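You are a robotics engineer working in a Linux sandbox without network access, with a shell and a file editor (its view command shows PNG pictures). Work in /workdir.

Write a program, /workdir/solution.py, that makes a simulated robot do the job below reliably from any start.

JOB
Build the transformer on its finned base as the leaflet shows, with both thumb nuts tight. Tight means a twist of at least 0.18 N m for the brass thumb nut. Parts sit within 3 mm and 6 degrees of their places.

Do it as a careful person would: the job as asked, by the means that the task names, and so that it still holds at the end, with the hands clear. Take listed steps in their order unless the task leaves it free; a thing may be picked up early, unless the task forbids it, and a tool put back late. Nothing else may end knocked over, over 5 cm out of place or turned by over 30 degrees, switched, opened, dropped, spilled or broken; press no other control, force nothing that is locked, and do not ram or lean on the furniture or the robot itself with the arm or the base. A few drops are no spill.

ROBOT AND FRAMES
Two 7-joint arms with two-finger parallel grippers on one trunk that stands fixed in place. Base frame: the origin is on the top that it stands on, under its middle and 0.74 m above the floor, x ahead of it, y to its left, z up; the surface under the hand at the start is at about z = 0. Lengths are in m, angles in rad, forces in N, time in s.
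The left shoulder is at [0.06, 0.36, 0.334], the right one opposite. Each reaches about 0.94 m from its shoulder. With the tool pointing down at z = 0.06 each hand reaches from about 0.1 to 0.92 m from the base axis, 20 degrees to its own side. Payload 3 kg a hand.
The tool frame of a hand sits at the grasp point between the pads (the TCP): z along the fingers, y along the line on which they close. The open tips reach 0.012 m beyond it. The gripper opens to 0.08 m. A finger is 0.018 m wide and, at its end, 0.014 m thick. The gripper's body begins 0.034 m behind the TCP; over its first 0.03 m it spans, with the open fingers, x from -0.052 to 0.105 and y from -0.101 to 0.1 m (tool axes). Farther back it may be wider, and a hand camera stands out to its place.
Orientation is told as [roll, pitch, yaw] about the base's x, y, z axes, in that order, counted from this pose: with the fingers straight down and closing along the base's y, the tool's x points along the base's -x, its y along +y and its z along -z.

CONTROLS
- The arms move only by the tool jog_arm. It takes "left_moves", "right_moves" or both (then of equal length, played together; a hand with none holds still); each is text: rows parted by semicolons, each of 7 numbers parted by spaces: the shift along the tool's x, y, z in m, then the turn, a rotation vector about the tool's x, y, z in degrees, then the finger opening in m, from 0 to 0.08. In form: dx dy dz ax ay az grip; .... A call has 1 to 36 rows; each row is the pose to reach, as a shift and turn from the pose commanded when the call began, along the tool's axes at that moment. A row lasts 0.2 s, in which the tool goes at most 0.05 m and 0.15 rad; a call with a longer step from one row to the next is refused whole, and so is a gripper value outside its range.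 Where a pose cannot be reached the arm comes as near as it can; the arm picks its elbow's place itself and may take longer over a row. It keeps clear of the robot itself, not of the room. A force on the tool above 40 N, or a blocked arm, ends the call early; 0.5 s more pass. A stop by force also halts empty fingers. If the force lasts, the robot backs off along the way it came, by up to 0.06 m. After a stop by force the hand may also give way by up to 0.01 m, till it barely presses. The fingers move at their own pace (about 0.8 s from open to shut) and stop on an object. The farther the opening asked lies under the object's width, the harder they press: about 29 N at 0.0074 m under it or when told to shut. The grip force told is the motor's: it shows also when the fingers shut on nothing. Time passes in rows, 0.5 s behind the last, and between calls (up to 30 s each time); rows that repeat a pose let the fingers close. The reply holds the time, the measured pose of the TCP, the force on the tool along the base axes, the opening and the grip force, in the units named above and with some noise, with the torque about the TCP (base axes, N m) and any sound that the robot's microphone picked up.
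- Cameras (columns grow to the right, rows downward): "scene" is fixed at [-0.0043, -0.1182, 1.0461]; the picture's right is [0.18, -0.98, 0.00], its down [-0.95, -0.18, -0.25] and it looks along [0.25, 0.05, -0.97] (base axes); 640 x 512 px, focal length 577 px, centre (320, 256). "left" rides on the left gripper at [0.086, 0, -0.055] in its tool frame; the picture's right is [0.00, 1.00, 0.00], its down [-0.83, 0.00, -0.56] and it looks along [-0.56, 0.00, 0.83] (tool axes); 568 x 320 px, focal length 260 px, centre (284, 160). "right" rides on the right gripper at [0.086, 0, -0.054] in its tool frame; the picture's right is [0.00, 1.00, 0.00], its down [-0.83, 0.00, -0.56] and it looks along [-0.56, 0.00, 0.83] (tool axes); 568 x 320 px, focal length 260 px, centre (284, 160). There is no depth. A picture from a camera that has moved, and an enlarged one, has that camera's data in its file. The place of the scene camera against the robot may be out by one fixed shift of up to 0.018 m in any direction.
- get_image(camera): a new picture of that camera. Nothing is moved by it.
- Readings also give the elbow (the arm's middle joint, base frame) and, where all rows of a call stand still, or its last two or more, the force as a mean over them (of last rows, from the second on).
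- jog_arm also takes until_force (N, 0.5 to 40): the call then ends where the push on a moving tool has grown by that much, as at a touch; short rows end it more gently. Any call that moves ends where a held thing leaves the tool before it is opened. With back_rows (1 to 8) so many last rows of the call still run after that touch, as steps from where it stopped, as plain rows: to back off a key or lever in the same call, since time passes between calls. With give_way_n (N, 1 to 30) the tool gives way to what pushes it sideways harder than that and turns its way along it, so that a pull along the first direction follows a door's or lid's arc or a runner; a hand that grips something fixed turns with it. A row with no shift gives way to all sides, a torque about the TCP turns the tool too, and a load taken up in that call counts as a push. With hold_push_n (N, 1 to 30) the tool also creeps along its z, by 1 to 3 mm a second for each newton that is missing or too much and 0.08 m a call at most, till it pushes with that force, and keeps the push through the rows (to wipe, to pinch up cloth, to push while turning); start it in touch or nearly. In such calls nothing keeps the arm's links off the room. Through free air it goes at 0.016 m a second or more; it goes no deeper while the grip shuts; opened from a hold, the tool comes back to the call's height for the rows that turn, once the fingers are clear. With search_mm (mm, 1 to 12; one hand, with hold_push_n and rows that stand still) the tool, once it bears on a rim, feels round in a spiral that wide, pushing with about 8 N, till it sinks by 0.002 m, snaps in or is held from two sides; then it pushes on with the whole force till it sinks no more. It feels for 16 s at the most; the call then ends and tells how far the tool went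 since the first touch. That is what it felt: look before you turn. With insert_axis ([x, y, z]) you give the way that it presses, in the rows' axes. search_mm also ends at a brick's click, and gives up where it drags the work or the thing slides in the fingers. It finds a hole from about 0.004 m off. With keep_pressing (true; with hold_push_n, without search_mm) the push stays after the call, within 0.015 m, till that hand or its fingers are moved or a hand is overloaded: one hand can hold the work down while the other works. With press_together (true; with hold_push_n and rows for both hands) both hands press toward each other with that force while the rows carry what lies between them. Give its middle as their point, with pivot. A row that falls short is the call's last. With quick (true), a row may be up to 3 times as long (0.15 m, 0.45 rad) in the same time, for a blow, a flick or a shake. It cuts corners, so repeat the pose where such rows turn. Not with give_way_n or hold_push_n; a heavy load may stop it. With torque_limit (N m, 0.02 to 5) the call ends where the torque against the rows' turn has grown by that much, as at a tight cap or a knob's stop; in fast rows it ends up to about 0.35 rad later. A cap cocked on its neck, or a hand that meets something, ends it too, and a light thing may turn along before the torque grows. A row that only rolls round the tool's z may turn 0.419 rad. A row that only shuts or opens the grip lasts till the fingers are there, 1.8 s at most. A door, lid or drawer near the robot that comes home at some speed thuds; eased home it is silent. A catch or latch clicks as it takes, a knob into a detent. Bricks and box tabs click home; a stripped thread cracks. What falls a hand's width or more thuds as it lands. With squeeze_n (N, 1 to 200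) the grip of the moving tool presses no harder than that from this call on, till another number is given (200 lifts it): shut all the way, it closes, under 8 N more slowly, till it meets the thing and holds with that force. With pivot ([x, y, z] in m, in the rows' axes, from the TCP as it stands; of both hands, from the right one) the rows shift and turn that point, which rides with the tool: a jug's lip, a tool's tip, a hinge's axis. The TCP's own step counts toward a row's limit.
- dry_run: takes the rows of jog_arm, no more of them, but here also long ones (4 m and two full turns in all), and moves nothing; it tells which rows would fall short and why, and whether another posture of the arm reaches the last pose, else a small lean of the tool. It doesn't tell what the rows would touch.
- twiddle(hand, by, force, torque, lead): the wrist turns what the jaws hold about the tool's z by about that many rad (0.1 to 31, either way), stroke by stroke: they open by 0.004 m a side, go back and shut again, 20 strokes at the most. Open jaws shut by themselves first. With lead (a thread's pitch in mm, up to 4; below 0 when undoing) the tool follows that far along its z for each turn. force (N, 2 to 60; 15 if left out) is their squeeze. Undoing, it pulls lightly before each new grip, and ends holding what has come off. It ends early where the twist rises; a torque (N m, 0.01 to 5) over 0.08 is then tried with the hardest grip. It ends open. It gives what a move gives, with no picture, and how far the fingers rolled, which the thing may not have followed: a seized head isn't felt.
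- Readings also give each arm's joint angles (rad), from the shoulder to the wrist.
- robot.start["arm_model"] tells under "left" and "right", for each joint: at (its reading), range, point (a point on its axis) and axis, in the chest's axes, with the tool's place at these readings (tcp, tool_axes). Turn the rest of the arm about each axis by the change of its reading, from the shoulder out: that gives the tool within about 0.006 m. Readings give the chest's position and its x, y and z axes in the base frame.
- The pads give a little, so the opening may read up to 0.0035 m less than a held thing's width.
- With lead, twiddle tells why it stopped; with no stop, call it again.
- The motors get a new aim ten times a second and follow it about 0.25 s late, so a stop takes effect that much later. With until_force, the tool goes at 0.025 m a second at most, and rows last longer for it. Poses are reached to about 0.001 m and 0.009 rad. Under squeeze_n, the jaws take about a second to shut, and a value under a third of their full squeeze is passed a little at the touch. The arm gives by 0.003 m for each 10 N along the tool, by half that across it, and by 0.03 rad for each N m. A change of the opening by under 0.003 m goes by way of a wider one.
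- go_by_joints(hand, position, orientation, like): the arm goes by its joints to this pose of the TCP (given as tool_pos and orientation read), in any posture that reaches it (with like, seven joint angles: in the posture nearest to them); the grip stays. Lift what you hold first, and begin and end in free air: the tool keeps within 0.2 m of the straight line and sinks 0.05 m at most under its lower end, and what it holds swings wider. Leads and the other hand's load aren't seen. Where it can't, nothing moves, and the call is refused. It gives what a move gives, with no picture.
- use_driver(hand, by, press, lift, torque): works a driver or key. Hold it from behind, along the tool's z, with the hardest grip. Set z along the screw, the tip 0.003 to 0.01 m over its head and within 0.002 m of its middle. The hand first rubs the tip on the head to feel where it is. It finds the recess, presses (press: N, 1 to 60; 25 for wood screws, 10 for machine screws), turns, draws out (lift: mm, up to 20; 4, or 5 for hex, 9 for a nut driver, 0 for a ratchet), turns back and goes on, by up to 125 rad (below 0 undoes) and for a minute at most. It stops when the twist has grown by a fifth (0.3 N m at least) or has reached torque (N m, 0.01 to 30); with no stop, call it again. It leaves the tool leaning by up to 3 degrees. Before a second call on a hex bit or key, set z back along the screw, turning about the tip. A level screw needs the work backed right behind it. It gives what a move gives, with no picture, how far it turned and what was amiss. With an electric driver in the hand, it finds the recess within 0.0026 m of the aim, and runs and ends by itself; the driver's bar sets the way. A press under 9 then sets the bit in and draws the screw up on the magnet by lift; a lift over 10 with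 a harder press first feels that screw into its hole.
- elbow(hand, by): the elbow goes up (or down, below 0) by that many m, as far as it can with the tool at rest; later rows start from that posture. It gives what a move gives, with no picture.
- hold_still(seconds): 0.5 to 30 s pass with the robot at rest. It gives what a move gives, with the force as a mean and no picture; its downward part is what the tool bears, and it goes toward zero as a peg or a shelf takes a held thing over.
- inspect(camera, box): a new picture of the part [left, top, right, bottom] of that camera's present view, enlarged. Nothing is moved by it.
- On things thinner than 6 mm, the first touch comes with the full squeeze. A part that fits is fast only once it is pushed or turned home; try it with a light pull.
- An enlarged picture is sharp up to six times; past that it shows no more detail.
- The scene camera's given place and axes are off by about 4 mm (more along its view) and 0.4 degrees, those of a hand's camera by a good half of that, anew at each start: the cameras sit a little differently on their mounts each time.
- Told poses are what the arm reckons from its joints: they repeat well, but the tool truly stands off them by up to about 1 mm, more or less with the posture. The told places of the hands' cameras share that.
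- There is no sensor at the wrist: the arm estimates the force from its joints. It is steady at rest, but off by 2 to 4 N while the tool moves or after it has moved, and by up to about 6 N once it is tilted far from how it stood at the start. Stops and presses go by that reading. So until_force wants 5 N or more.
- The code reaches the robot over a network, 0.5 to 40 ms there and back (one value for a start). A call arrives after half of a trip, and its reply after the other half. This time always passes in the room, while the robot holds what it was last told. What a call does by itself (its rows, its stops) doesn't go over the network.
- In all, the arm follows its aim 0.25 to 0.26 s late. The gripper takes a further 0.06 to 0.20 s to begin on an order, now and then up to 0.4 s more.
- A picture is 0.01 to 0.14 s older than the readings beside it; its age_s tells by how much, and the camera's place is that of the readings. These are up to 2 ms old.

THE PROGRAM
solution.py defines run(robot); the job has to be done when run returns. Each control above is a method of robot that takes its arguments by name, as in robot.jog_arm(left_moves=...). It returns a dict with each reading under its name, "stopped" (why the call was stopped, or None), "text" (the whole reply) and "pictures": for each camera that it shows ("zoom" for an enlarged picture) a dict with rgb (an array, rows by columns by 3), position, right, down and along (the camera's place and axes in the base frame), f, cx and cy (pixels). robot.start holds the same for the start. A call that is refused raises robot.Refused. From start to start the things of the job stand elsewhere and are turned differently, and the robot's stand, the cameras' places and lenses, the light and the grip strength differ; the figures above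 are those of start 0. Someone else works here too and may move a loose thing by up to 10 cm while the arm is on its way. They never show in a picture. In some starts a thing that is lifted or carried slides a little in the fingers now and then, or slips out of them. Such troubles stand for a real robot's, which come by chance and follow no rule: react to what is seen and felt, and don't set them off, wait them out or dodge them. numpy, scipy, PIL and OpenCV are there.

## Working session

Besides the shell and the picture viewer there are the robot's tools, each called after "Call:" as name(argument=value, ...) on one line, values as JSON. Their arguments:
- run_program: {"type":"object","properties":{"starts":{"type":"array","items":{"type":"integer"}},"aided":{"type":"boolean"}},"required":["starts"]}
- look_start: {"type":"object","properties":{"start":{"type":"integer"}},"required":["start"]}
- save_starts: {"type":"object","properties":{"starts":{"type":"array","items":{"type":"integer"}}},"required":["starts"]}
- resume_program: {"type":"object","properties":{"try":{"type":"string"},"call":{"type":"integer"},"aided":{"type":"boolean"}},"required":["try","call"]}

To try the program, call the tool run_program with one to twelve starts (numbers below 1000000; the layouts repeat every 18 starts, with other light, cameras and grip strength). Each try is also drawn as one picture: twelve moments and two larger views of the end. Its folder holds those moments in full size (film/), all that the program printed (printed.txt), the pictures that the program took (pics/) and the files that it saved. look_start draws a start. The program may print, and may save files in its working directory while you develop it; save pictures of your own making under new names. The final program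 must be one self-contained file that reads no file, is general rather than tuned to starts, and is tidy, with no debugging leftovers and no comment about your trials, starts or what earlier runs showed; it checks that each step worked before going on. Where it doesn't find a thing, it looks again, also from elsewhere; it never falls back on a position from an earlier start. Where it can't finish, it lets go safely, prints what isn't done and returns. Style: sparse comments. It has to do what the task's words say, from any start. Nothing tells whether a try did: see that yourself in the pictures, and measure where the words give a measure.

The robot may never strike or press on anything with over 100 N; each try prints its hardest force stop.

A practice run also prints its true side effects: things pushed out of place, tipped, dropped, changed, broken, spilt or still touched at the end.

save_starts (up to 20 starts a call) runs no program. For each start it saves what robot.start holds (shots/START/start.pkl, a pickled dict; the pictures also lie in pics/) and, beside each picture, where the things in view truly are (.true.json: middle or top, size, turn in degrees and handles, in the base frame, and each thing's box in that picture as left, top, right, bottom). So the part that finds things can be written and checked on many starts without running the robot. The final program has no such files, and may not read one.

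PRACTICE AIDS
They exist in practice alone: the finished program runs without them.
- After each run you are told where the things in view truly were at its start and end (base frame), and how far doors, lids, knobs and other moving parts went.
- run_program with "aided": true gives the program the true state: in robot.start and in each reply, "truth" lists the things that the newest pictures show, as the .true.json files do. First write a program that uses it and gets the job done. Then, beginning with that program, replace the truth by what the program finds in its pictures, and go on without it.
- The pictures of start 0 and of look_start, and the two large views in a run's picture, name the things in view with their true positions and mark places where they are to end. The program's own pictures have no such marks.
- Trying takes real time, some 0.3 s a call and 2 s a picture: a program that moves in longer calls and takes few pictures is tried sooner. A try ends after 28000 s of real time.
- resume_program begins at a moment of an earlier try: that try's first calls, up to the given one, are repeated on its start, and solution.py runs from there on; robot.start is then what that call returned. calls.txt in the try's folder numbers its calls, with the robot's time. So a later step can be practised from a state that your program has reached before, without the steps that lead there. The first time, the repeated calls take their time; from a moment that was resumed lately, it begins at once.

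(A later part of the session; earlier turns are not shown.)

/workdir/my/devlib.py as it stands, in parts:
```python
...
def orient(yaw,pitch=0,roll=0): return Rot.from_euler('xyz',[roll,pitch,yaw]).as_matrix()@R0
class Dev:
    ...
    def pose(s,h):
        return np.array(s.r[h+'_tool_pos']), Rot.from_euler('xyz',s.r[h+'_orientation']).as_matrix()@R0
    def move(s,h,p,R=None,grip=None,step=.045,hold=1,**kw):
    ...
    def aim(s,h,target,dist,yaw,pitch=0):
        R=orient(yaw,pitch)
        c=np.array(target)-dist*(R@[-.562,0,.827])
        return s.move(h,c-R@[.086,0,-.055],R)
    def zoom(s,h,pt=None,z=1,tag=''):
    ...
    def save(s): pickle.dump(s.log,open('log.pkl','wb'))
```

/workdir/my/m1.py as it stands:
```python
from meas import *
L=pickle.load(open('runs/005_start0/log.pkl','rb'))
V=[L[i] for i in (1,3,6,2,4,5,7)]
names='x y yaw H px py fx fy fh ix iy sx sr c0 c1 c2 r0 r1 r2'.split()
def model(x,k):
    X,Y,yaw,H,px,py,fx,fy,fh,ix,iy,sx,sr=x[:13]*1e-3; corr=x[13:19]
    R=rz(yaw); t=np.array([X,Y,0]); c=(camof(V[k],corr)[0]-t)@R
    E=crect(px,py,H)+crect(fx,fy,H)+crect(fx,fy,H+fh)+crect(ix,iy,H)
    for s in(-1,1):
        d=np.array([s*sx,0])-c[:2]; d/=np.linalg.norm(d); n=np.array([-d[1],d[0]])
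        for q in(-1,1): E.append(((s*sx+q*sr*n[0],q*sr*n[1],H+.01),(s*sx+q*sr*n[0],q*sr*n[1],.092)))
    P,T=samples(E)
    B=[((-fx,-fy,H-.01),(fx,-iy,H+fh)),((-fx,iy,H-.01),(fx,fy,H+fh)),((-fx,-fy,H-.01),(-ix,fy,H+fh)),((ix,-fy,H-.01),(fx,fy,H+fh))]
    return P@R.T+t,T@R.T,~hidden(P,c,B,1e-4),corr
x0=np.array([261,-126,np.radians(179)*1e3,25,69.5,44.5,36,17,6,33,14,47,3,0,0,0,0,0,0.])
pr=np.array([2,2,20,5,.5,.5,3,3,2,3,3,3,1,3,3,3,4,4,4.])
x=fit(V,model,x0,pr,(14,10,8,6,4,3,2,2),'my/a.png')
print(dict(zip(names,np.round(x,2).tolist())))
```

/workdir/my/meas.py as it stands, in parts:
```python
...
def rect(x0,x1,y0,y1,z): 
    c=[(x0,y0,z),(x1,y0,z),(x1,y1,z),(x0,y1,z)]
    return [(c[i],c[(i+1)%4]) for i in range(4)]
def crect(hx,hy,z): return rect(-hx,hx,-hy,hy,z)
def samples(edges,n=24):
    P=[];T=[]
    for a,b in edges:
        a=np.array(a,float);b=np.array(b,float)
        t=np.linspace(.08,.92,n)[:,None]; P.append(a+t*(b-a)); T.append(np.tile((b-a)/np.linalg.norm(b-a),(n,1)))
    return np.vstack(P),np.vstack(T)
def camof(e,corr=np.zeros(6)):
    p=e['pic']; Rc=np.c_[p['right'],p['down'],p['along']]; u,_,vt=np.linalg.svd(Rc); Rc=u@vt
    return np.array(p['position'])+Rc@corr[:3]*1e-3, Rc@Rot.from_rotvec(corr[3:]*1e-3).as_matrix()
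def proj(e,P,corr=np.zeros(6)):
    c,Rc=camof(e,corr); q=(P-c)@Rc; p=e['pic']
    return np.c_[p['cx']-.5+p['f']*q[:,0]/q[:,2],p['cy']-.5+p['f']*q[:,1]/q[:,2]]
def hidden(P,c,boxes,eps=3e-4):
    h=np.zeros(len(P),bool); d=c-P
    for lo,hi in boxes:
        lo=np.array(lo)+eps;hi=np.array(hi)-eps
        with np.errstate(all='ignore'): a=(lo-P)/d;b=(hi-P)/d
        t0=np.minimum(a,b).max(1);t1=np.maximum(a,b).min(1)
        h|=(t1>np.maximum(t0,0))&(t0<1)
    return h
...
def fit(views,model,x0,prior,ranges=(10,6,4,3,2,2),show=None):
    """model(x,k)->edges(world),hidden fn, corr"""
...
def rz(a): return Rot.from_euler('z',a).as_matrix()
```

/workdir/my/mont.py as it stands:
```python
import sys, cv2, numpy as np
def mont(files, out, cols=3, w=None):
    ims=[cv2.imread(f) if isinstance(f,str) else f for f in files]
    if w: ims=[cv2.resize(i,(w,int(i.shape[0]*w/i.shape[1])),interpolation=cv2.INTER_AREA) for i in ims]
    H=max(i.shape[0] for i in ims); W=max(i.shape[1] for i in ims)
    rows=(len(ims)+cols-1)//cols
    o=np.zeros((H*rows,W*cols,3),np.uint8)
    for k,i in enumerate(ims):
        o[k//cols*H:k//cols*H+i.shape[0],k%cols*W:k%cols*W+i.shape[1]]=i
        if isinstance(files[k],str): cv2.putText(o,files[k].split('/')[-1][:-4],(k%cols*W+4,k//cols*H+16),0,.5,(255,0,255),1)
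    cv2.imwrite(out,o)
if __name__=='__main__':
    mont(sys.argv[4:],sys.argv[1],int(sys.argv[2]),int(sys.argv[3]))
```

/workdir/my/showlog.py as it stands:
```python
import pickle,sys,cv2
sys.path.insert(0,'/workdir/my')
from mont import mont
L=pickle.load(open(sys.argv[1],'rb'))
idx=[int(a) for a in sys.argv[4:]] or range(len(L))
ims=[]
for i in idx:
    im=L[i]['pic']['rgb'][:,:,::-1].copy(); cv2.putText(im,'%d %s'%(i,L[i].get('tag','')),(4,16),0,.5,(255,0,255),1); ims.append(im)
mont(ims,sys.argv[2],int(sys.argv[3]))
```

View /workdir/my/a.png

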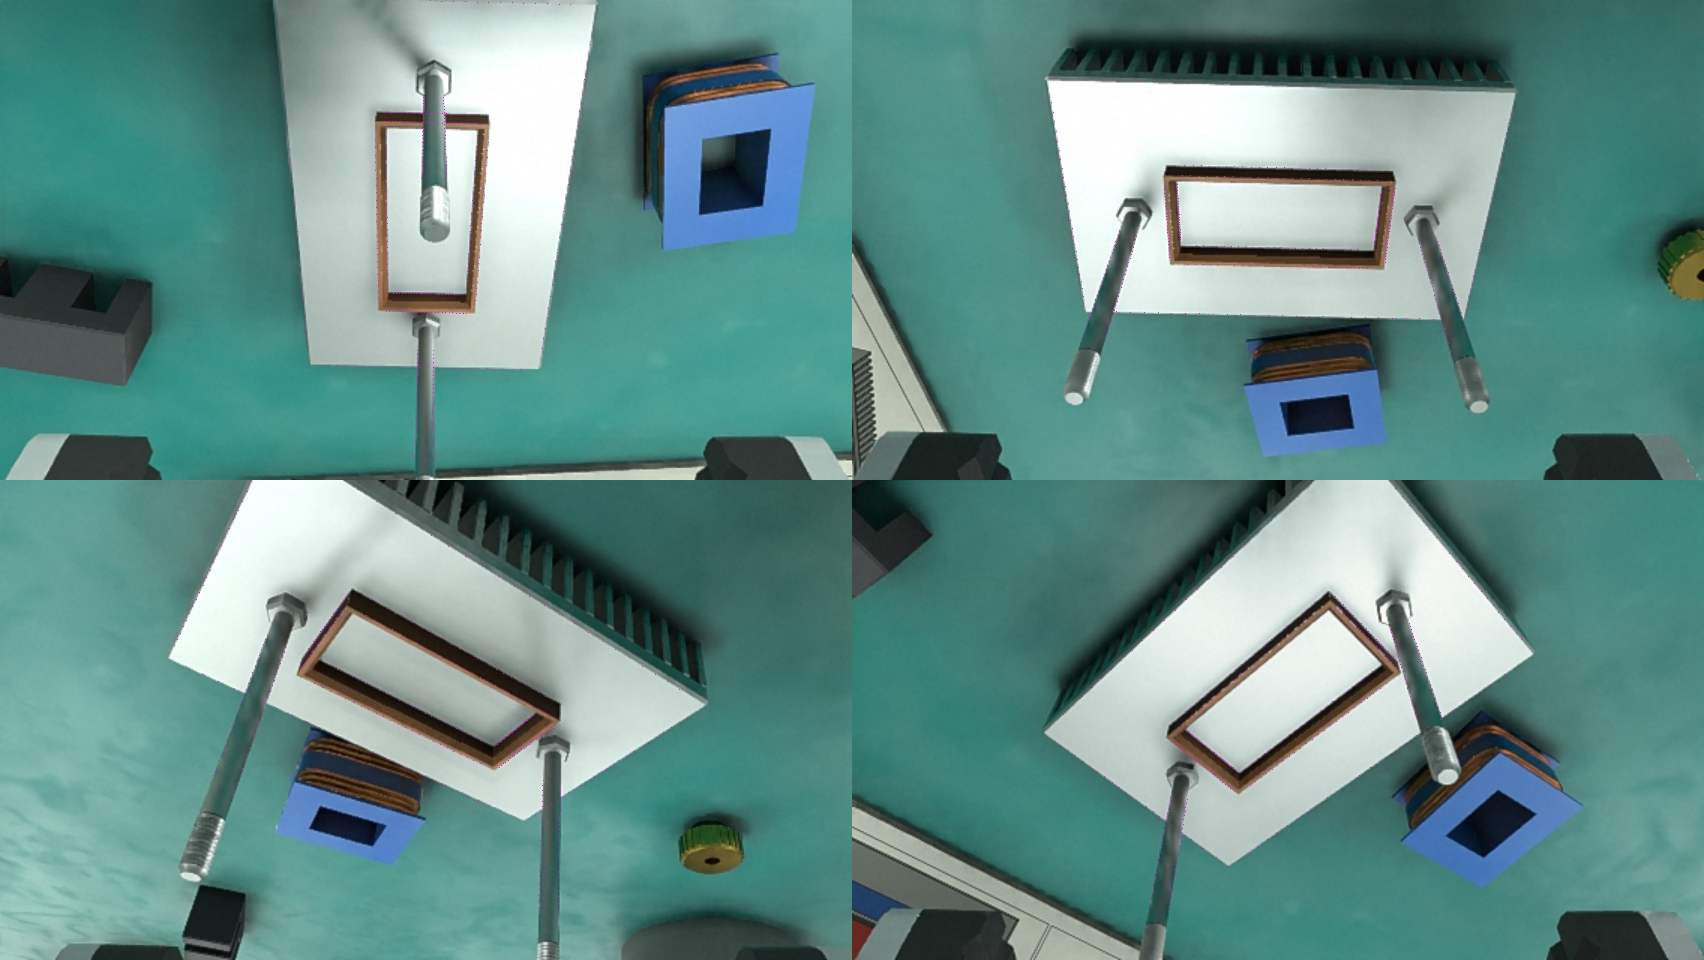

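```bash
cd /workdir; cat > my/m2.py <<'E'
from meas import *
L=pickle.load(open('runs/005_start0/log.pkl','rb'))
C=np.array([-1.21,1.27,1.15,.53,5.35,-11.2])
def run(V,names,x0,pr,geo,out,C=C,cs=.3):
    n=len(x0)
    def model(x,k):
        X,Y,Z,yaw=x[:4]*1e-3; corr=x[n:]
        R=rz(yaw); t=np.array([X,Y,Z]); c=(camof(V[k],corr)[0]-t)@R
        E,B=geo(x[4:n]*1e-3,c); P,T=samples(E,14)
        return P@R.T+t,T@R.T,~hidden(P,c,B,1e-4),corr
    x=fit(V,model,np.r_[x0,C],np.r_[pr,[cs]*6],(20,14,10,8,6,4,3,2,2),out)
    print(dict(zip(('x y z yaw '+names+' c0 c1 c2 r0 r1 r2').split(),np.round(x,2).tolist())))
def coil(p,c):
    a,b,h,ia,ib,t=p
    return crect(a,b,h)+crect(ia,ib,h)+crect(a,b,0)+crect(ia,ib,0)+crect(a,b,h-t),[((-a,-b,h-t),(a,-ib,h)),((-a,ib,h-t),(a,b,h)),((-a,-b,h-t),(-ia,b,h)),((ia,-b,h-t),(a,b,h)),
       ((-a+.002,-b+.002,0),(a,-ib,h)),((-a+.002,ib,0),(a-.002,b-.002,h)),((-a+.002,-b+.002,0),(-ia,b-.002,h)),((ia,-b+.002,0),(a-.002,b-.002,h)),((-a,-b,0),(a,-ib,t)),((-a,ib,0),(a,b,t)),((-a,-b,0),(-ia,b,t)),((ia,-b,0),(a,b,t))]
run([L[i] for i in (14,15,16,1,3,5)],'a b h ia ib t',np.array([245,-29.3,0,np.radians(-80)*1e3,21.5,26,27,10.5,14,1.]),np.array([2,2,2,20,1,1,1,2,2,.3]),coil,'my/a.png')
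def core(p,c):
    a,b,h,m,o,w=p
    E=[];B=[((-a,-b,h-w),(a,b,h))]
    E+=crect(a,b,h)
    for x0,x1 in((-a,-o),(-m,m),(o,a)):
        B.append(((x0,-b,0),(x1,b,h))); E+=rect(x0,x1,-b,b,0)
    for y in(-b,b):
        for x in(-a,a): E.append(((x,y,0),(x,y,h)))
        for x in(-o,-m,m,o): E.append(((x,y,0),(x,y,h-w)))
        E+=[((-o,y,h-w),(-m,y,h-w)),((m,y,h-w),(o,y,h-w))]
    return E,B
run([L[i] for i in (8,9,10)],'a b h m o w',np.array([315,-270,0,np.radians(-103)*1e3,32.5,13.5,32.5,10,22.5,10]),np.array([2,2,2,20,1,1,1,2,2,2]),core,'my/b.png')
E
python3 my/m2.py
cat my/devlib.py > solution.py; cat >> solution.py <<'E'
def run(robot):
    d=Dev(robot)
    d.move('left',[0.45,0.2,0.35]); d.move('left',[0.35,0.36,0.3])
    d.move('right',[0.35,-0.2,0.3])
    B=[0.336,0.168,0.04]
    for tag,P,z in (('bar',[0.184,0.017,0.005],2),('nut',[0.358,-0.163,0.008],6)):
        for yaw in (0,0.8,1.57,2.5):
            d.aim('right',P,0.18,yaw); d.zoom('right',P,z,tag)
    P=[0.358,-0.163,0.008]
    d.aim('right',P,0.18,1.57,-0.4); d.zoom('right',P,6,'nut')
    d.move('right',[0.3,-0.1,0.2],orient(1.57))
    d.aim('right',[0.,0.,0.05],0.3,2.5); d.zoom('right',tag='post')
    d.aim('right',[0.,0.,0.05],0.35,3.3); d.zoom('right',tag='post')
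    d.move('right',[0.3,-0.15,0.25],orient(1.57)); d.move('right',[0.33,-0.12,0.15],orient(0),grip=0.03)
    # the left camera looks level at the right gripper
    d.move('left',[0.3,0.2,0.3],orient(-1.57))
    d.move('left',[0.3,0.12,0.28],orient(-1.57,-0.7)); d.zoom('left',[0.3,-0.12,0.2],1.5,'hand')
    d.move('right',[0.33,-0.12,0.15],orient(1.57)); d.zoom('left',[0.3,-0.12,0.2],1.5,'hand')
    d.save()
E
```

```text
med abs res 0.13610921874912607 1204
{'x': 244.92, 'y': -28.9, 'z': 0.39, 'yaw': -1392.65, 'a': 21.57, 'b': 26.29, 'h': 27.06, 'ia': 10.2, 'ib': 13.92, 't': 0.01, 'c0': 0.36, 'c1': 1.4, 'c2': 1.05, 'r0': 1.72, 'r1': -1.31, 'r2': -1.77}
med abs res 0.22844395194510814 536
{'x': 314.92, 'y': -269.61, 'z': 16.75, 'yaw': -1779.25, 'a': 30.48, 'b': 12.76, 'h': 28.02, 'm': 9.22, 'o': 21.1, 'w': 8.33, 'c0': -0.71, 'c1': 5.89, 'c2': 1.17, 'r0': -13.04, 'r1': 5.51, 'r2': -11.18}
```

Call:
run_program(starts=[8])

```text
start 8: the program ran to its end; ended at 48 s after 33 calls; force stops 0; side effects: none; picture: runs/006_start8/film.png
truly, at the start (base frame, m): transformer base middle [0.336, 0.168, 0.055], turned 125.0 degrees; ferrite core middle [0.342, 0.478, 0.016], turned -122.0 degrees; wound coil middle [0.375, 0.326, 0.009], turned 18.0 degrees; wound coil middle [0.256, 0.353, 0.014], turned 36.0 degrees; ferrite core middle [0.294, -0.023, 0.016], turned -105.0 degrees; clamp bar middle [0.184, 0.017, 0.005], turned 84.0 degrees; brass thumb nut middle [0.358, -0.163, 0.008], turned 101.0 degrees; brass thumb nut middle [0.329, 0.046, 0.008], turned 159.0 degrees; leaflet middle [0.555, 0.213, 0.133], turned -87.0 degrees
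truly, at the end (base frame, m): transformer base middle [0.336, 0.168, 0.055], turned 125.0 degrees; ferrite core middle [0.342, 0.478, 0.016], turned -122.0 degrees; wound coil middle [0.375, 0.326, 0.009], turned 18.0 degrees; wound coil middle [0.256, 0.353, 0.014], turned 36.0 degrees; ferrite core middle [0.294, -0.023, 0.016], turned -105.0 degrees; clamp bar middle [0.184, 0.017, 0.005], turned 84.0 degrees; brass thumb nut middle [0.358, -0.163, 0.008], turned 101.0 degrees; brass thumb nut middle [0.329, 0.046, 0.008], turned 159.0 degrees; leaflet middle [0.555, 0.213, 0.133], turned -87.0 degrees
left move [0.45 0.2  0.35] err mm [ 0.3 -0.1 -0.1] deg [ 0.06  0.11 -0.  ] F [0.8, -2.3, 0.2] w 0.08 
left move [0.35 0.36 0.3 ] err mm [-0.8 -0.1  0. ] deg [-0.17 -0.11  0.  ] F [0.9, -2.0, -0.8] w 0.08 
right move [ 0.35 -0.2   0.3 ] err mm [0.3 0.2 0.1] deg [ 0.   -0.06  0.  ] F [2.4, -0.6, 0.7] w 0.08 
right move [0.1688 0.017  0.0989] err mm [-0.9 -0.5  0. ] deg [-0.11  0.    0.  ] F [2.5, -0.2, 0.3] w 0.08 
right move [0.1734 0.0061 0.0989] err mm [ 0.9  0.5 -0.2] deg [-0.    0.16  0.06] F [1.4, 0.2, -1.1] w 0.08 
right move [0.184  0.0018 0.0989] err mm [-0.6 -0.   0.2] deg [-0.   -0.23  0.06] F [1.6, 0.0, 0.0] w 0.08 
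right move [0.1961 0.0079 0.0989] err mm [ 0.4 -0.6 -0.2] deg [ 0.02 -0.16  0.06] F [0.8, 1.7, 0.4] w 0.08 
right move [ 0.3428 -0.163   0.1019] err mm [-0.5 -0.3 -1.2] deg [ 0.12  0.4  -0.23] F [1.9, 0.2, 0.0] w 0.08 
right move [ 0.3474 -0.1739  0.1019] err mm [-0.  -0.4  0.5] deg [ 0.05 -0.36  0.29] F [1.4, -0.1, 1.0] w 0.08 
right move [ 0.358  -0.1782  0.1019] err mm [-0.6  0.3 -0.4] deg [ 0.    0.29 -0.4 ] F [1.7, 0.3, 1.5] w 0.08 
right move [ 0.3701 -0.1721  0.1019] err mm [ 0.6  0.1 -0.2] deg [-0.19 -0.07  0.23] F [1.2, -0.4, -0.5] w 0.08 
right move [ 0.358  -0.2135  0.0885] err mm [-0.1  0.4  0.4] deg [ 0.17  0.1  -0.3 ] F [0.4, 0.7, 0.9] w 0.08 
right move [ 0.3 -0.1  0.2] err mm [-1.3 -0.5 -1.1] deg [-0.29 -0.11  0.06] F [2.2, -0.8, -0.1] w 0.08 
right move [ 0.0662 -0.0494  0.2431] err mm [ 0.3 -1.1  0.6] deg [ 0.18 -0.14  0.29] F [0.9, -0.8, 0.7] w 0.08 
right move [0.1093 0.0175 0.2844] err mm [0.5 0.1 0.3] deg [ 0.18  0.32 -0.16] F [2.2, 1.4, 1.1] w 0.08 
right move [ 0.3  -0.15  0.25] err mm [0.  0.  1.5] deg [-0.17 -0.29  0.06] F [0.6, 0.6, 0.2] w 0.08 
right move [ 0.33 -0.12  0.15] err mm [-0.3  0.4 -0.2] deg [0. 0. 0.] F [0.9, 0.1, -0.3] w 0.0296 
left move [0.3 0.2 0.3] err mm [ 0.8 -0.5  0. ] deg [ 0.23  0.23 -0.11] F [2.1, 0.8, -1.0] w 0.08 
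left move [0.3  0.12 0.28] err mm [-0.5  0.4  0.8] deg [-0.11 -0.09  0.02] F [1.5, 1.7, 0.6] w 0.08 
right move [ 0.33 -0.12  0.15] err mm [ 0.3 -0.6 -0.1] deg [-0.11  0.    0.06] F [0.8, -0.6, 0.6] w 0.0296
```

```bash
cd /workdir; python3 my/showlog.py runs/006_start8/log.pkl my/a.png 3 0 2 4 6 8 9 10 11 12; python3 -c "
import pickle,numpy as np
L=pickle.load(open('runs/005_start0/log.pkl','rb'))+pickle.load(open('runs/006_start8/log.pkl','rb'))
from scipy.spatial.transform import Rotation as Rot
for e in L[:26:2]:
    p,R=e['pose']; c=e['pic']; Rc=np.c_[c['right'],c['down'],c['along']]
    print(e['hand'],np.round(R.T@(c['position']-p)*1e3,2),np.round(np.degrees(Rot.from_matrix(R.T@Rc).as_euler('xyz')),2),c['f'],c['cx'],c['cy'],c['age_s'])
"
```

```text
right [ 85.59   0.36 -55.97] [-3.414e+01  7.000e-02  9.002e+01] 259.8 284.0 160.0 0.03
right [ 85.53   0.39 -55.93] [-3.427e+01  6.000e-02  9.008e+01] 467.0 286.7 160.0 0.033
right [ 85.21  -0.11 -56.07] [-3.427e+01 -5.000e-02  8.997e+01] 467.0 286.7 160.0 0.031
right [ 85.07  -0.17 -55.73] [-3.431e+01 -2.000e-02  9.003e+01] 467.0 306.5 183.4 0.039
right [ 85.17   0.19 -56.04] [-3.426e+01  9.000e-02  9.006e+01] 903.5 291.0 160.0 0.053
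right [ 85.85   0.   -56.03] [-3.418e+01 -2.000e-02  9.003e+01] 905.2 285.7 161.7 0.034
right [ 85.98   0.29 -55.97] [-34.15   0.    90.08] 1539.4 849.9 -260.7 0.033
right [ 85.2  -0.  -56.1] [-3.428e+01 -1.000e-02  9.011e+01] 905.2 289.2 161.7 0.036
right [ 8.613e+01  6.000e-02 -5.600e+01] [-3.420e+01 -5.000e-02  9.005e+01] 910.8 291.0 158.2 0.049
left [ 86.53  -0.41 -54.12] [-3.413e+01 -5.000e-02  9.008e+01] 903.5 499.7 198.3 0.037
left [ 86.13   1.2  -53.9 ] [-3.425e+01  6.000e-02  9.005e+01] 905.2 -69.7 4.9 0.051
left [ 86.35   0.79 -54.02] [-3.424e+01  5.000e-02  9.006e+01] 910.8 -59.6 14.5 0.048
right [ 85.47   0.38 -56.23] [-3.422e+01  3.000e-02  9.001e+01] 519.5 284.0 162.0 0.137
```

View /workdir/my/a.png

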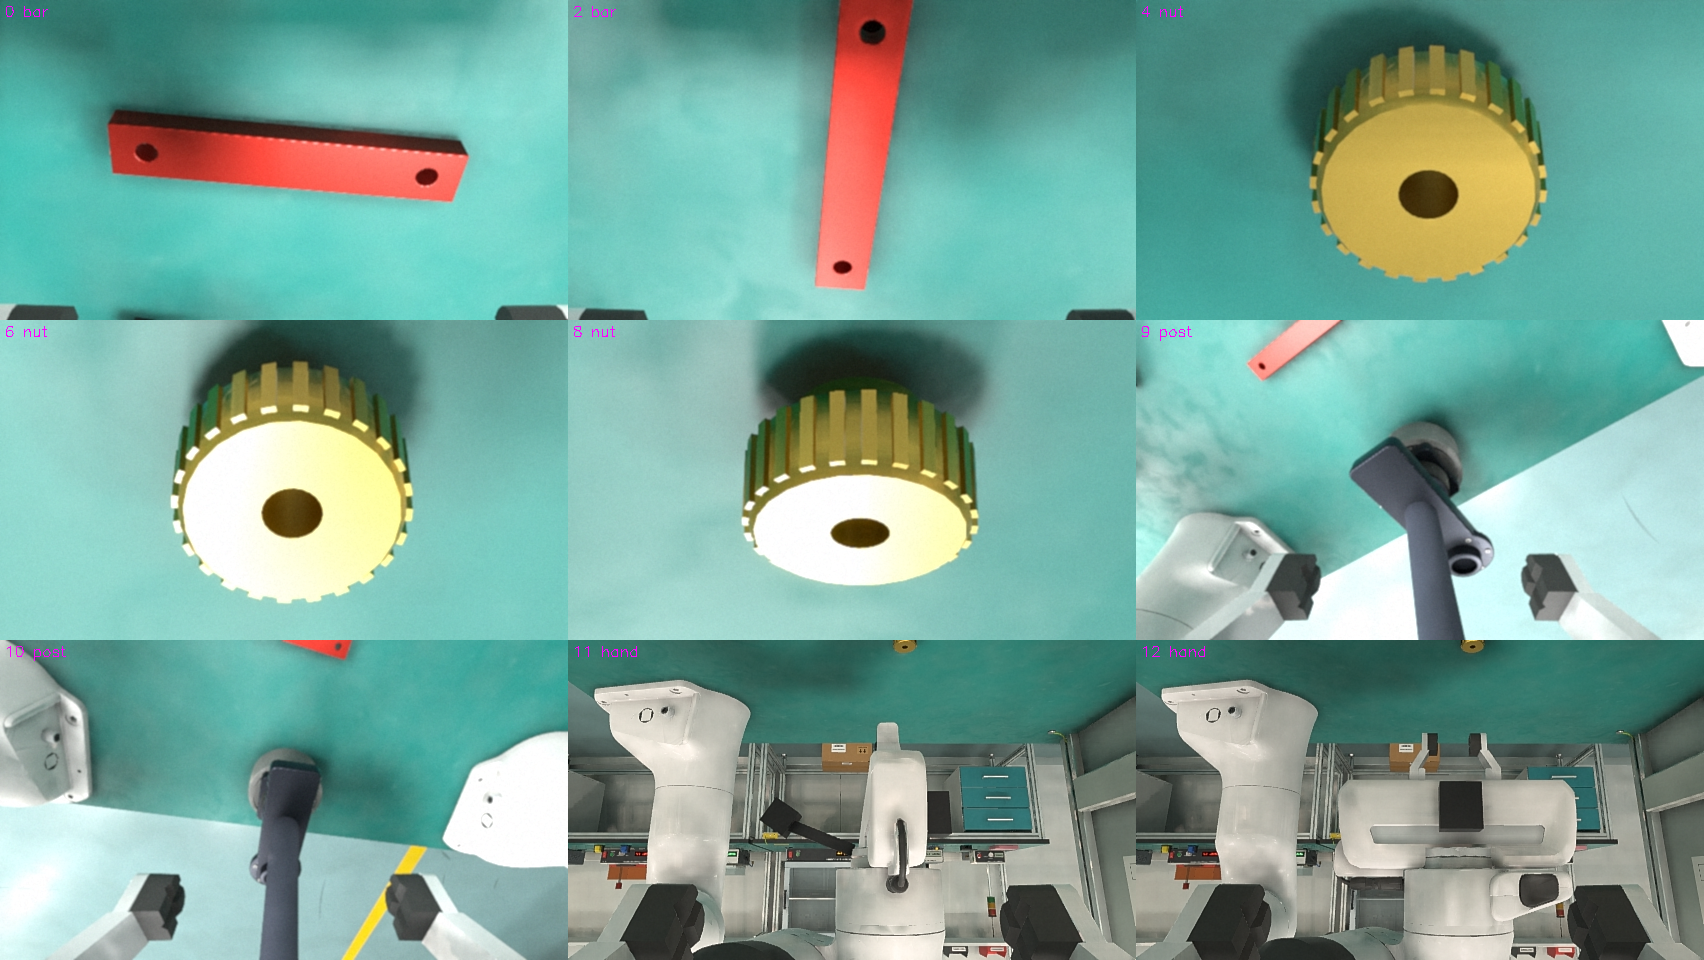

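```bash
cd /workdir; cat > my/m3.py <<'E'
from meas import *
L=pickle.load(open('runs/006_start8/log.pkl','rb'))
# rectify the side view on planes of constant tool y
e=L[11]; out=[]
for ypl,e,yaw in ((0.012,L[11],0),(0.03,L[12],1)):
    xs=np.arange(-.13,.13,.0003); zs=np.arange(.16,-.03,-.0003)
    X,Z=np.meshgrid(xs,zs)
    P=np.c_[0.33+X.ravel(),np.full(X.size,-.12+ypl),.15+Z.ravel()]
    uv=proj(e,P).astype('f4'); im=cv2.remap(e['pic']['rgb'][:,:,::-1],uv[:,0].reshape(X.shape),uv[:,1].reshape(X.shape),cv2.INTER_CUBIC)
    for x in np.arange(-.12,.13,.02):
        u=int((x+.13)/.0003); im[::4,u]=(0,255,255); cv2.putText(im,'%d'%round(-x*1e3),(u,12),0,.4,(0,0,255),1)
    for z in np.arange(-.02,.16,.02):
        v=int((.16-z)/.0003); im[v,::4]=(0,255,255); cv2.putText(im,'%d'%round(z*1e3),(0,v),0,.4,(0,0,255),1)
    out.append(im)
cv2.imwrite('my/a.png',np.hstack(out))
E
python3 my/m3.py
cat my/devlib.py > solution.py; cat >> solution.py <<'E'
import time
def run(robot):
    d=Dev(robot)
    def rep(tag):
        c=d.zoom('right'); p,R=d.pose('right'); Rc=np.c_[c['right'],c['down'],c['along']]
        print('   ',tag,d.r['time'],p,d.r['right_orientation'],c['position'],np.round(R.T@(c['position']-p)*1e3,2),np.round(np.degrees(Rot.from_matrix(R.T@Rc).as_euler('xyz')),2))
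    for P,y in (([0.35,-0.2,0.3],0),([0.3,-0.1,0.2],1.),([0.3,-0.1,0.2],2.),([0.3,-0.1,0.15],2.)):
        d.move('right',P,orient(y)); rep('a')
        for k in range(2):
            d.r=robot.hold_still(seconds=0.5); rep('b')
    for k in range(4):
        d.move('right',[0.3,-0.1,0.15],orient(2.),hold=0)
    p=d.pose('right')[0]
    for k in range(8):
        d.r=robot.jog_arm(right_moves='0.0003 0 0 0 0 0 0.08'); print(d.r['time'],np.round((d.pose('right')[0]-p)@orient(2.)*1e3,2),d.r['right_orientation'])
E
```

```text
(no output)
```

Call:
run_program(starts=[5])

```text
start 5: the program ran to its end; ended at 24 s after 36 calls; force stops 0; side effects: none; picture: runs/007_start5/film.png
truly, at the start (base frame, m): 
truly, at the end (base frame, m): 
1  0.3001] [0.0, 0.0, 0.0] [ 0.2651 -0.2013  0.3563] [ 85.2  -0.2 -56.2] [-3.417e+01  2.000e-02  9.001e+01]
right move [ 0.3 -0.1  0.2] err mm [-0.9  1.5 -0.6] deg [-0.14  0.09  0.29] F [0.0, -1.5, 0.5] w 0.08 
    a 5.8 [ 0.2991 -0.0985  0.1994] [0.0, 0.003, 1.005] [ 0.2539 -0.1711  0.2556] [ 85.69  -0.76 -55.94] [-34.21   0.1   90.04]
    b 6.8 [ 0.2992 -0.0987  0.1995] [0.002, 0.002, 1.003] [ 0.2539 -0.1712  0.2557] [ 85.6   -0.68 -56.03] [-3.420e+01  1.000e-02  9.002e+01]
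    b 7.8 [ 0.2992 -0.0987  0.1995] [0.002, 0.002, 1.003] [ 0.2539 -0.1712  0.2557] [ 85.6   -0.68 -56.03] [-3.420e+01  1.000e-02  9.002e+01]
right move [ 0.3 -0.1  0.2] err mm [ 0.6 -0.7  0.2] deg [-0.15  0.06 -0.  ] F [-0.5, -1.1, -0.3] w 0.08 
    a 10.2 [ 0.3006 -0.1007  0.2002] [0.002, 0.002, 2.0] [ 0.3369 -0.1788  0.256 ] [ 86.23  -0.4  -55.63] [-3.429e+01  1.000e-02  9.003e+01]
    b 11.2 [ 0.3005 -0.1007  0.2002] [0.002, 0.002, 1.999] [ 0.3368 -0.1788  0.256 ] [ 86.23  -0.48 -55.63] [-3.429e+01  1.000e-02  9.006e+01]
    b 12.2 [ 0.3005 -0.1007  0.2002] [0.002, 0.002, 1.999] [ 0.3368 -0.1788  0.256 ] [ 86.23  -0.48 -55.63] [-3.429e+01  1.000e-02  9.006e+01]
right move [ 0.3  -0.1   0.15] err mm [ 0.  -0.1  0.5] deg [ 0.17 -0.36 -0.11] F [0.1, -1.9, 1.4] w 0.08 
    a 13.4 [ 0.3    -0.1001  0.1505] [-0.007, 0.0, 1.998] [ 0.3357 -0.1784  0.2066] [ 86.05  -0.44 -56.1 ] [-3.422e+01  5.000e-02  8.998e+01]
    b 14.4 [ 0.3001 -0.1001  0.1507] [-0.007, 0.0, 1.998] [ 0.3358 -0.1784  0.2067] [ 86.05  -0.44 -56.  ] [-3.424e+01  3.000e-02  8.998e+01]
    b 15.4 [ 0.3001 -0.1001  0.1506] [-0.007, 0.0, 1.998] [ 0.3358 -0.1784  0.2067] [ 86.05  -0.44 -56.1 ] [-3.424e+01  4.000e-02  8.998e+01]
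right move [ 0.3  -0.1   0.15] err mm [ 0.3 -0.2 -0.5] deg [ 0.16  0.07 -0.11] F [-0.8, -1.4, 1.0] w 0.08 
right move [ 0.3  -0.1   0.15] err mm [ 0.3  0.  -0.5] deg [-0.3   0.24 -0.12] F [-1.1, -2.5, 0.0] w 0.08 
right move [ 0.3  -0.1   0.15] err mm [-0.5  0.2  0.5] deg [ 0.02 -0.31  0.29] F [-0.2, -1.9, -0.1] w 0.08 
right move [ 0.3  -0.1   0.15] err mm [-0.4  0.3  0.3] deg [ 0.06  0.15 -0.11] F [-1.1, -2.1, 0.7] w 0.08 
19.1 [ 0.09  0.04 -0.1 ] [0.002, -0.002, 1.998]
19.8 [ 0.56 -0.74  0.  ] [0.002, -0.002, 1.998]
20.5 [ 1.51 -0.41  0.  ] [0.002, -0.002, 1.998]
21.2 [ 1.51 -0.41  0.  ] [0.002, -0.002, 1.998]
22.0 [ 1.51 -0.41  0.  ] [0.002, -0.002, 1.998]
22.7 [ 1.51 -0.41  0.  ] [0.002, -0.002, 1.998]
23.4 [ 2.11  0.2  -0.1 ] [0.002, -0.002, 1.998]
24.1 [ 2.06  0.06 -0.1 ] [0.002, -0.002, 1.998]
```

View /workdir/my/a.png

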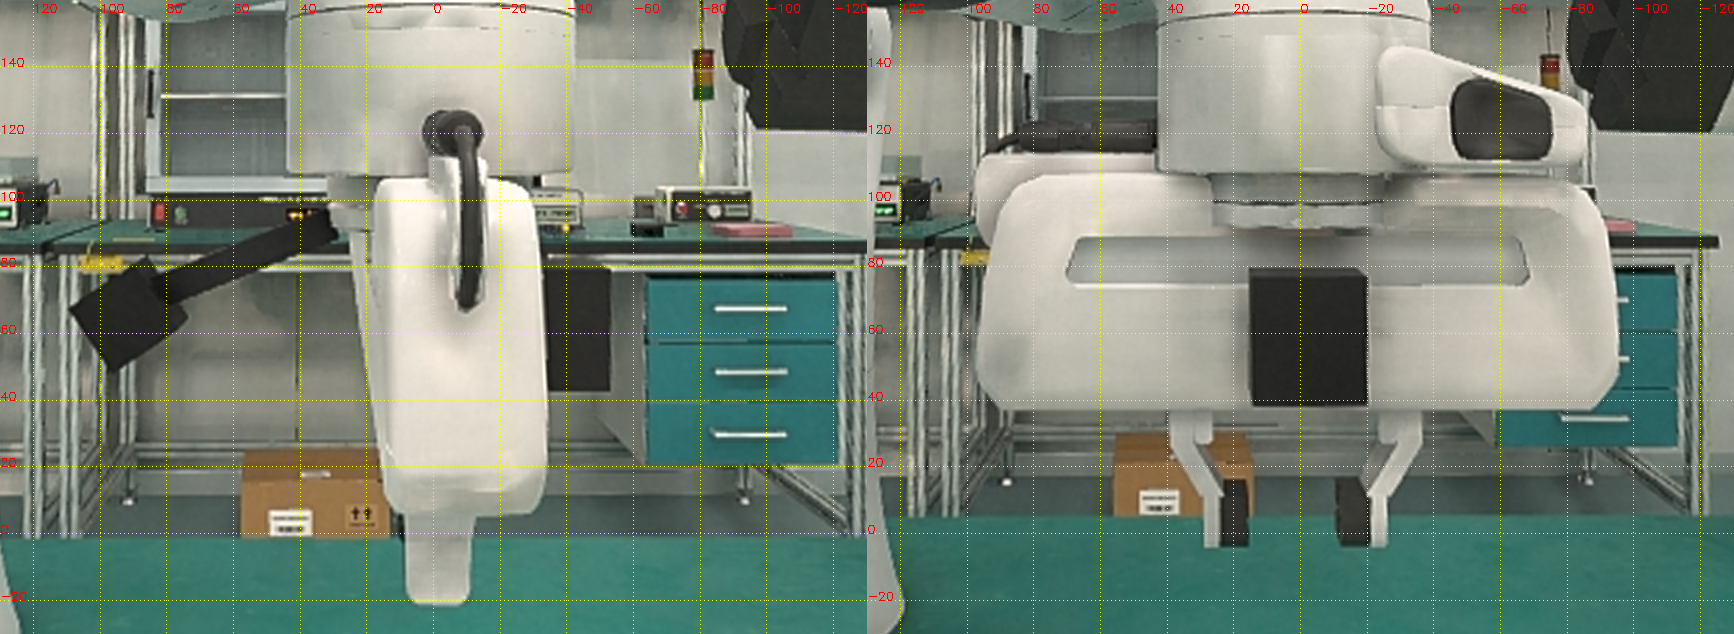

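```bash
cd /workdir; cat > my/m4.py <<'E'
import meas
from meas import *
import sys
src=open('my/m1.py').read().replace(",'my/a.png')",")")
exec(src)
old=meas.camof
M=np.array([[0,1,0],[-.827,0,-.562],[-.562,0,.827]]).T; u,_,vt=np.linalg.svd(M); M=u@vt
def camof2(e,corr=np.zeros(6)):
    p,R=e['pose']; pc=e['pic']; Rc=np.c_[pc['right'],pc['down'],pc['along']]
    return p+R@np.array([.0855,0,-.056])+Rc@corr[:3]*1e-3, Rc@Rot.from_rotvec(corr[3:]*1e-3).as_matrix()
meas.camof=camof2; camof=camof2
exec(src.replace('from meas import *',''))
meas.camof=old; camof=old
# world offset between told camera and told tool
A=[];b=[]
for e in L[:17]:
    p,R=e['pose']; A.append(np.c_[R,np.eye(3)]); b.append(e['pic']['position']-p)
A=np.vstack(A);b=np.concatenate(b); s=np.linalg.lstsq(A,b,rcond=1e-2)[0]; print(s*1e3); print(np.round((A@s-b).reshape(-1,3)*1e3,2).T)
E
python3 my/m4.py
cat > my/m5.py <<'E'
from meas import *
L=pickle.load(open('runs/006_start8/log.pkl','rb'))
def circ(x,y,z,r,n=16):
    a=np.linspace(0,2*np.pi,n,endpoint=False)
    return np.c_[x+r*np.cos(a),y+r*np.sin(a),np.full(n,z)],np.c_[-np.sin(a),np.cos(a),0*a]
V=L[:9]
def model(x,k):
    corr=x[-6:]
    if k<4:
        X,Y,yaw,a,b,h,s,r=x[:8]*1e-3; R=rz(yaw); t=np.array([X,Y,0]); c=(camof(V[k],corr)[0]-t)@R
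        P,T=samples(crect(a,b,h)+crect(a,b,0),16)
        for q in(-1,1): p,tt=circ(q*s,0,h,r); P=np.vstack([P,p]);T=np.vstack([T,tt])
        return P@R.T+t,T@R.T,~hidden(P,c,[((-a,-b,0),(a,b,h))],1e-4),corr
    X,Y,h,r,R=x[8:13]*1e-3
    p,t=circ(X,Y,h,r,32); p2,t2=circ(X,Y,h,R,48)
    return np.vstack([p,p2]),np.vstack([t,t2]),np.ones(80,bool),corr
x0=np.array([184,17,np.radians(84)*1e3,59,10,10,47,3.5,358,-163,16,3,11.8,0,0,0,0,0,0]); pr=np.array([1,1,20,.3,.3,.3,1,1,1,1,.3,1,1,3,3,3,5,5,5])
def m2(x,k): return model(x,k)
Vs=V; x=fit(V[:4],model,x0,pr,(14,10,8,6,4,3,2,2)); x0[-6:]=x[-6:]; x0[:8]=x[:8]
# nut start from the dark hole
pts=[]
for e,(u,v) in ((L[4],(292,194)),(L[6],(291,193)),(L[8],(292,213))):
    c,Rc=camof(e,x[-6:]); p=e['pic']; d=Rc@[(u-p['cx'])/p['f'],(v-p['cy'])/p['f'],1]; pts.append(c+d*(.016-c[2])/d[2])
print(np.array(pts)); x0[8:10]=np.mean(pts,0)[:2]*1e3
x=fit(V,model,x0,pr,(10,8,6,4,3,2,2))
print(np.round(x,2))
e=L[8]; c,Rc=camof(e,x[-6:]); p=e['pic']; C=np.array([x[8],x[9],0])*1e-3; dd=(c-C)*[1,1,0]; dd/=np.linalg.norm(dd)
for nm,v,r in (('rib top',141,.013),('rib bottom',70,.013),('collar foot',56,.007)):
    d=Rc@[(295-p['cx'])/p['f'],(v-p['cy'])/p['f'],1]; t=((C+dd*r-c)@dd)/(d@dd); print(nm,(c+t*d)[2])
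print('px per mm',p['f']/((C+[0,0,.014]-c)@Rc)[2]*1e-3)
E
python3 my/m5.py
```

```text
med abs res 0.21736253637800074 2613
{'x': 261.12, 'y': -125.1, 'yaw': 3129.82, 'H': 27.25, 'px': 68.9, 'py': 44.02, 'fx': 35.84, 'fy': 16.79, 'fh': 6.69, 'ix': 32.86, 'iy': 13.92, 'sx': 46.83, 'sr': 2.75, 'c0': -1.21, 'c1': 1.27, 'c2': 1.15, 'r0': 0.53, 'r1': 5.35, 'r2': -11.22}
med abs res 0.2257023523906325 2614
{'x': 261.22, 'y': -125.37, 'yaw': 3132.04, 'H': 26.47, 'px': 69.33, 'py': 44.29, 'fx': 36.05, 'fy': 16.9, 'fh': 6.72, 'ix': 33.08, 'iy': 14.0, 'sx': 47.12, 'sr': 2.77, 'c0': -1.41, 'c1': 0.8, 'c2': 0.37, 'r0': 0.44, 'r1': 6.69, 'r2': -12.85}
[ 8.56224670e+01  4.92570859e-02 -5.52112442e+01 -1.04747247e-01
  3.57539607e-01  7.92662958e-01]
[[-0.14 -0.14  0.08  0.05  0.04 -0.21 -0.04  0.05  0.03  0.08  0.06 -0.01
  -0.01 -0.01 -0.15  0.15  0.16]
 [ 0.05  0.05  0.06 -0.07 -0.06  0.2  -0.02  0.01 -0.1  -0.07  0.19 -0.06
  -0.06 -0.06 -0.06  0.08 -0.07]
 [ 0.03  0.03  0.07  0.1  -0.07 -0.35  0.1   0.03 -0.04 -0.1  -0.03  0.03
   0.03  0.03 -0.1   0.2   0.  ]]
med abs res 0.2074578251778097 466
[[ 0.35761905 -0.1630673   0.016     ]
 [ 0.35791948 -0.16316555  0.016     ]
 [ 0.35828676 -0.16274319  0.016     ]]
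med abs res 0.33452359431278206 837
[ 1.83640e+02  1.79000e+01  1.47549e+03  6.82700e+01  1.15500e+01
  1.04300e+01  5.44900e+01  4.09000e+00  3.58110e+02 -1.62930e+02
  1.76300e+01  3.77000e+00  1.36500e+01 -1.09000e+00 -1.00000e-02
 -2.48900e+01 -8.20000e-01  2.65000e+00 -7.39000e+00]
rib top 0.015142150074839447
rib bottom 0.004393809849073241
collar foot -0.002303511129185004
px per mm 7.71556321315856
```

```bash
cd /workdir; cat my/devlib.py > solution.py; cat >> solution.py <<'E'
import time
def dry(d,h,wps):
    p0,Ra=d.pose(h); y0=d.r[h+'_orientation'][2]
    rows=[np.r_[Ra.T@(np.array(p)-p0),0,0,-np.degrees(y-y0),0.06] for p,y in wps]
    return d.robot.dry_run(**{h+'_moves':'; '.join(' '.join('%.5f'%v for v in r) for r in rows)})['text']
def run(robot):
    d=Dev(robot)
    T=robot.start['truth']
    parts=[('barR',.217,-.516,156),('coreL',.2,.409,-96),('Y3',.131,.256,77),('nut3',.003,-.167,0),('B7',.006,.099,-123),('core10',.081,.011,-78),('bar13',.133,-.238,-155),('nut10',.174,-.276,0)]
    for h,o,s in (('left','right',1),('right','left',-1)):
        for a in (h,o): d.move(a,d.pose(a)[0]*[1,1,0]+[0,0,.38])
        d.move(o,[.4,-s*.5,.42],orient(0)); d.move(o,[.15,-s*.72,.45],orient(-s*1.2))
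        d.move(h,[.38,s*.15,.38],orient(-s*.5)); print(d.r[h+'_joint angles'],d.r[o+'_joint angles'])
        for n,x,y,a in parts:
            if np.hypot(x-.06,y-s*.36)>.83: continue
            for k in(0,1):
                yaw=(np.radians(a)+k*np.pi+s*.9+np.pi)%(2*np.pi)-np.pi-s*.9
                t=time.time()
                print(h,n,round(yaw,2),dry(d,h,[([.3,y*.8,.3],yaw),([x,y,.15],yaw),([x,y,.015],yaw)]).replace('\n',' / '))
        d.move(o,[.4,-s*.5,.42],orient(0))
E
```

```text
(no output)
```

Call:
run_program(starts=[5], aided=true)

```text
start 5: the program ran to its end; ended at 23 s after 42 calls; force stops 0; side effects: none; picture: runs/008_start5/film.png
truly, at the start (base frame, m): 
truly, at the end (base frame, m): 
nd would fall short: row 1, 2, 3 (row 1: the arm would meet the robot's body; short by 0.042 m and 0.262 rad; no clear posture reaches the last pose from here)
right nut3 0.0 right hand would fall short: row 2, 3 (row 2: joint 2, 4 at its end (1 is at the shoulder); short by 0.174 m and 0.0 rad; no clear posture reaches the last pose from here; it does with the tool turned by [-0.262, 0.0, 0.0] rad about the base axes)
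right nut3 3.14 right hand would fall short: row 2, 3 (row 2: joint 4 at its end (1 is at the shoulder); short by 0.179 m and 0.0 rad; no clear posture reaches the last pose from here; it does with the tool turned by [-0.192, -0.192, 0.0] rad about the base axes)
right B7 -2.15 right hand would fall short: row 1, 2, 3 (row 1: the arm would meet the robot's body; short by 0.035 m and 0.367 rad; another posture of the arm reaches the last pose)
right B7 0.99 right hand would fall short: row 2, 3 (row 2: the arm would meet the robot's body; short by 0.094 m and 0.0 rad; no clear posture reaches the last pose from here; it does with the tool turned by [-0.14, -0.227, 0.0] rad about the base axes)
right core10 -1.36 right hand would fall short: row 2, 3 (row 2: the arm would meet the robot's body; short by 0.069 m and 0.0 rad; no clear posture reaches the last pose from here)
right core10 1.78 right hand would fall short: row 2, 3 (row 2: the arm would meet the robot's body; short by 0.021 m and 0.0 rad; no clear posture reaches the last pose from here)
right bar13 3.58 right hand would fall short: row 2, 3 (row 2: joint 2, 4 at its end (1 is at the shoulder); short by 0.134 m and 0.0 rad; no clear posture reaches the last pose from here; it does with the tool turned by [-0.244, 0.087, 0.0] rad about the base axes)
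right bar13 0.44 right hand would fall short: row 2, 3 (row 2: joint 2, 4 at its end (1 is at the shoulder); short by 0.134 m and 0.0 rad; no clear posture reaches the last pose from here)
right nut10 0.0 right hand would fall short: row 2, 3 (row 2: joint 2, 4 at its end (1 is at the shoulder); short by 0.124 m and 0.0 rad; no clear posture reaches the last pose from here)
right nut10 3.14 right hand would fall short: row 2, 3 (row 2: joint 2, 4 at its end (1 is at the shoulder); short by 0.124 m and 0.0 rad; no clear posture reaches the last pose from here; it does with the tool turned by [-0.192, 0.192, 0.0] rad about the base axes)
left move [0.4  0.5  0.42] err mm [0.7 0.  0.2] deg [ 0.17  0.11 -0.  ] F [-0.2, -0.3, -0.1] w 0.08
```

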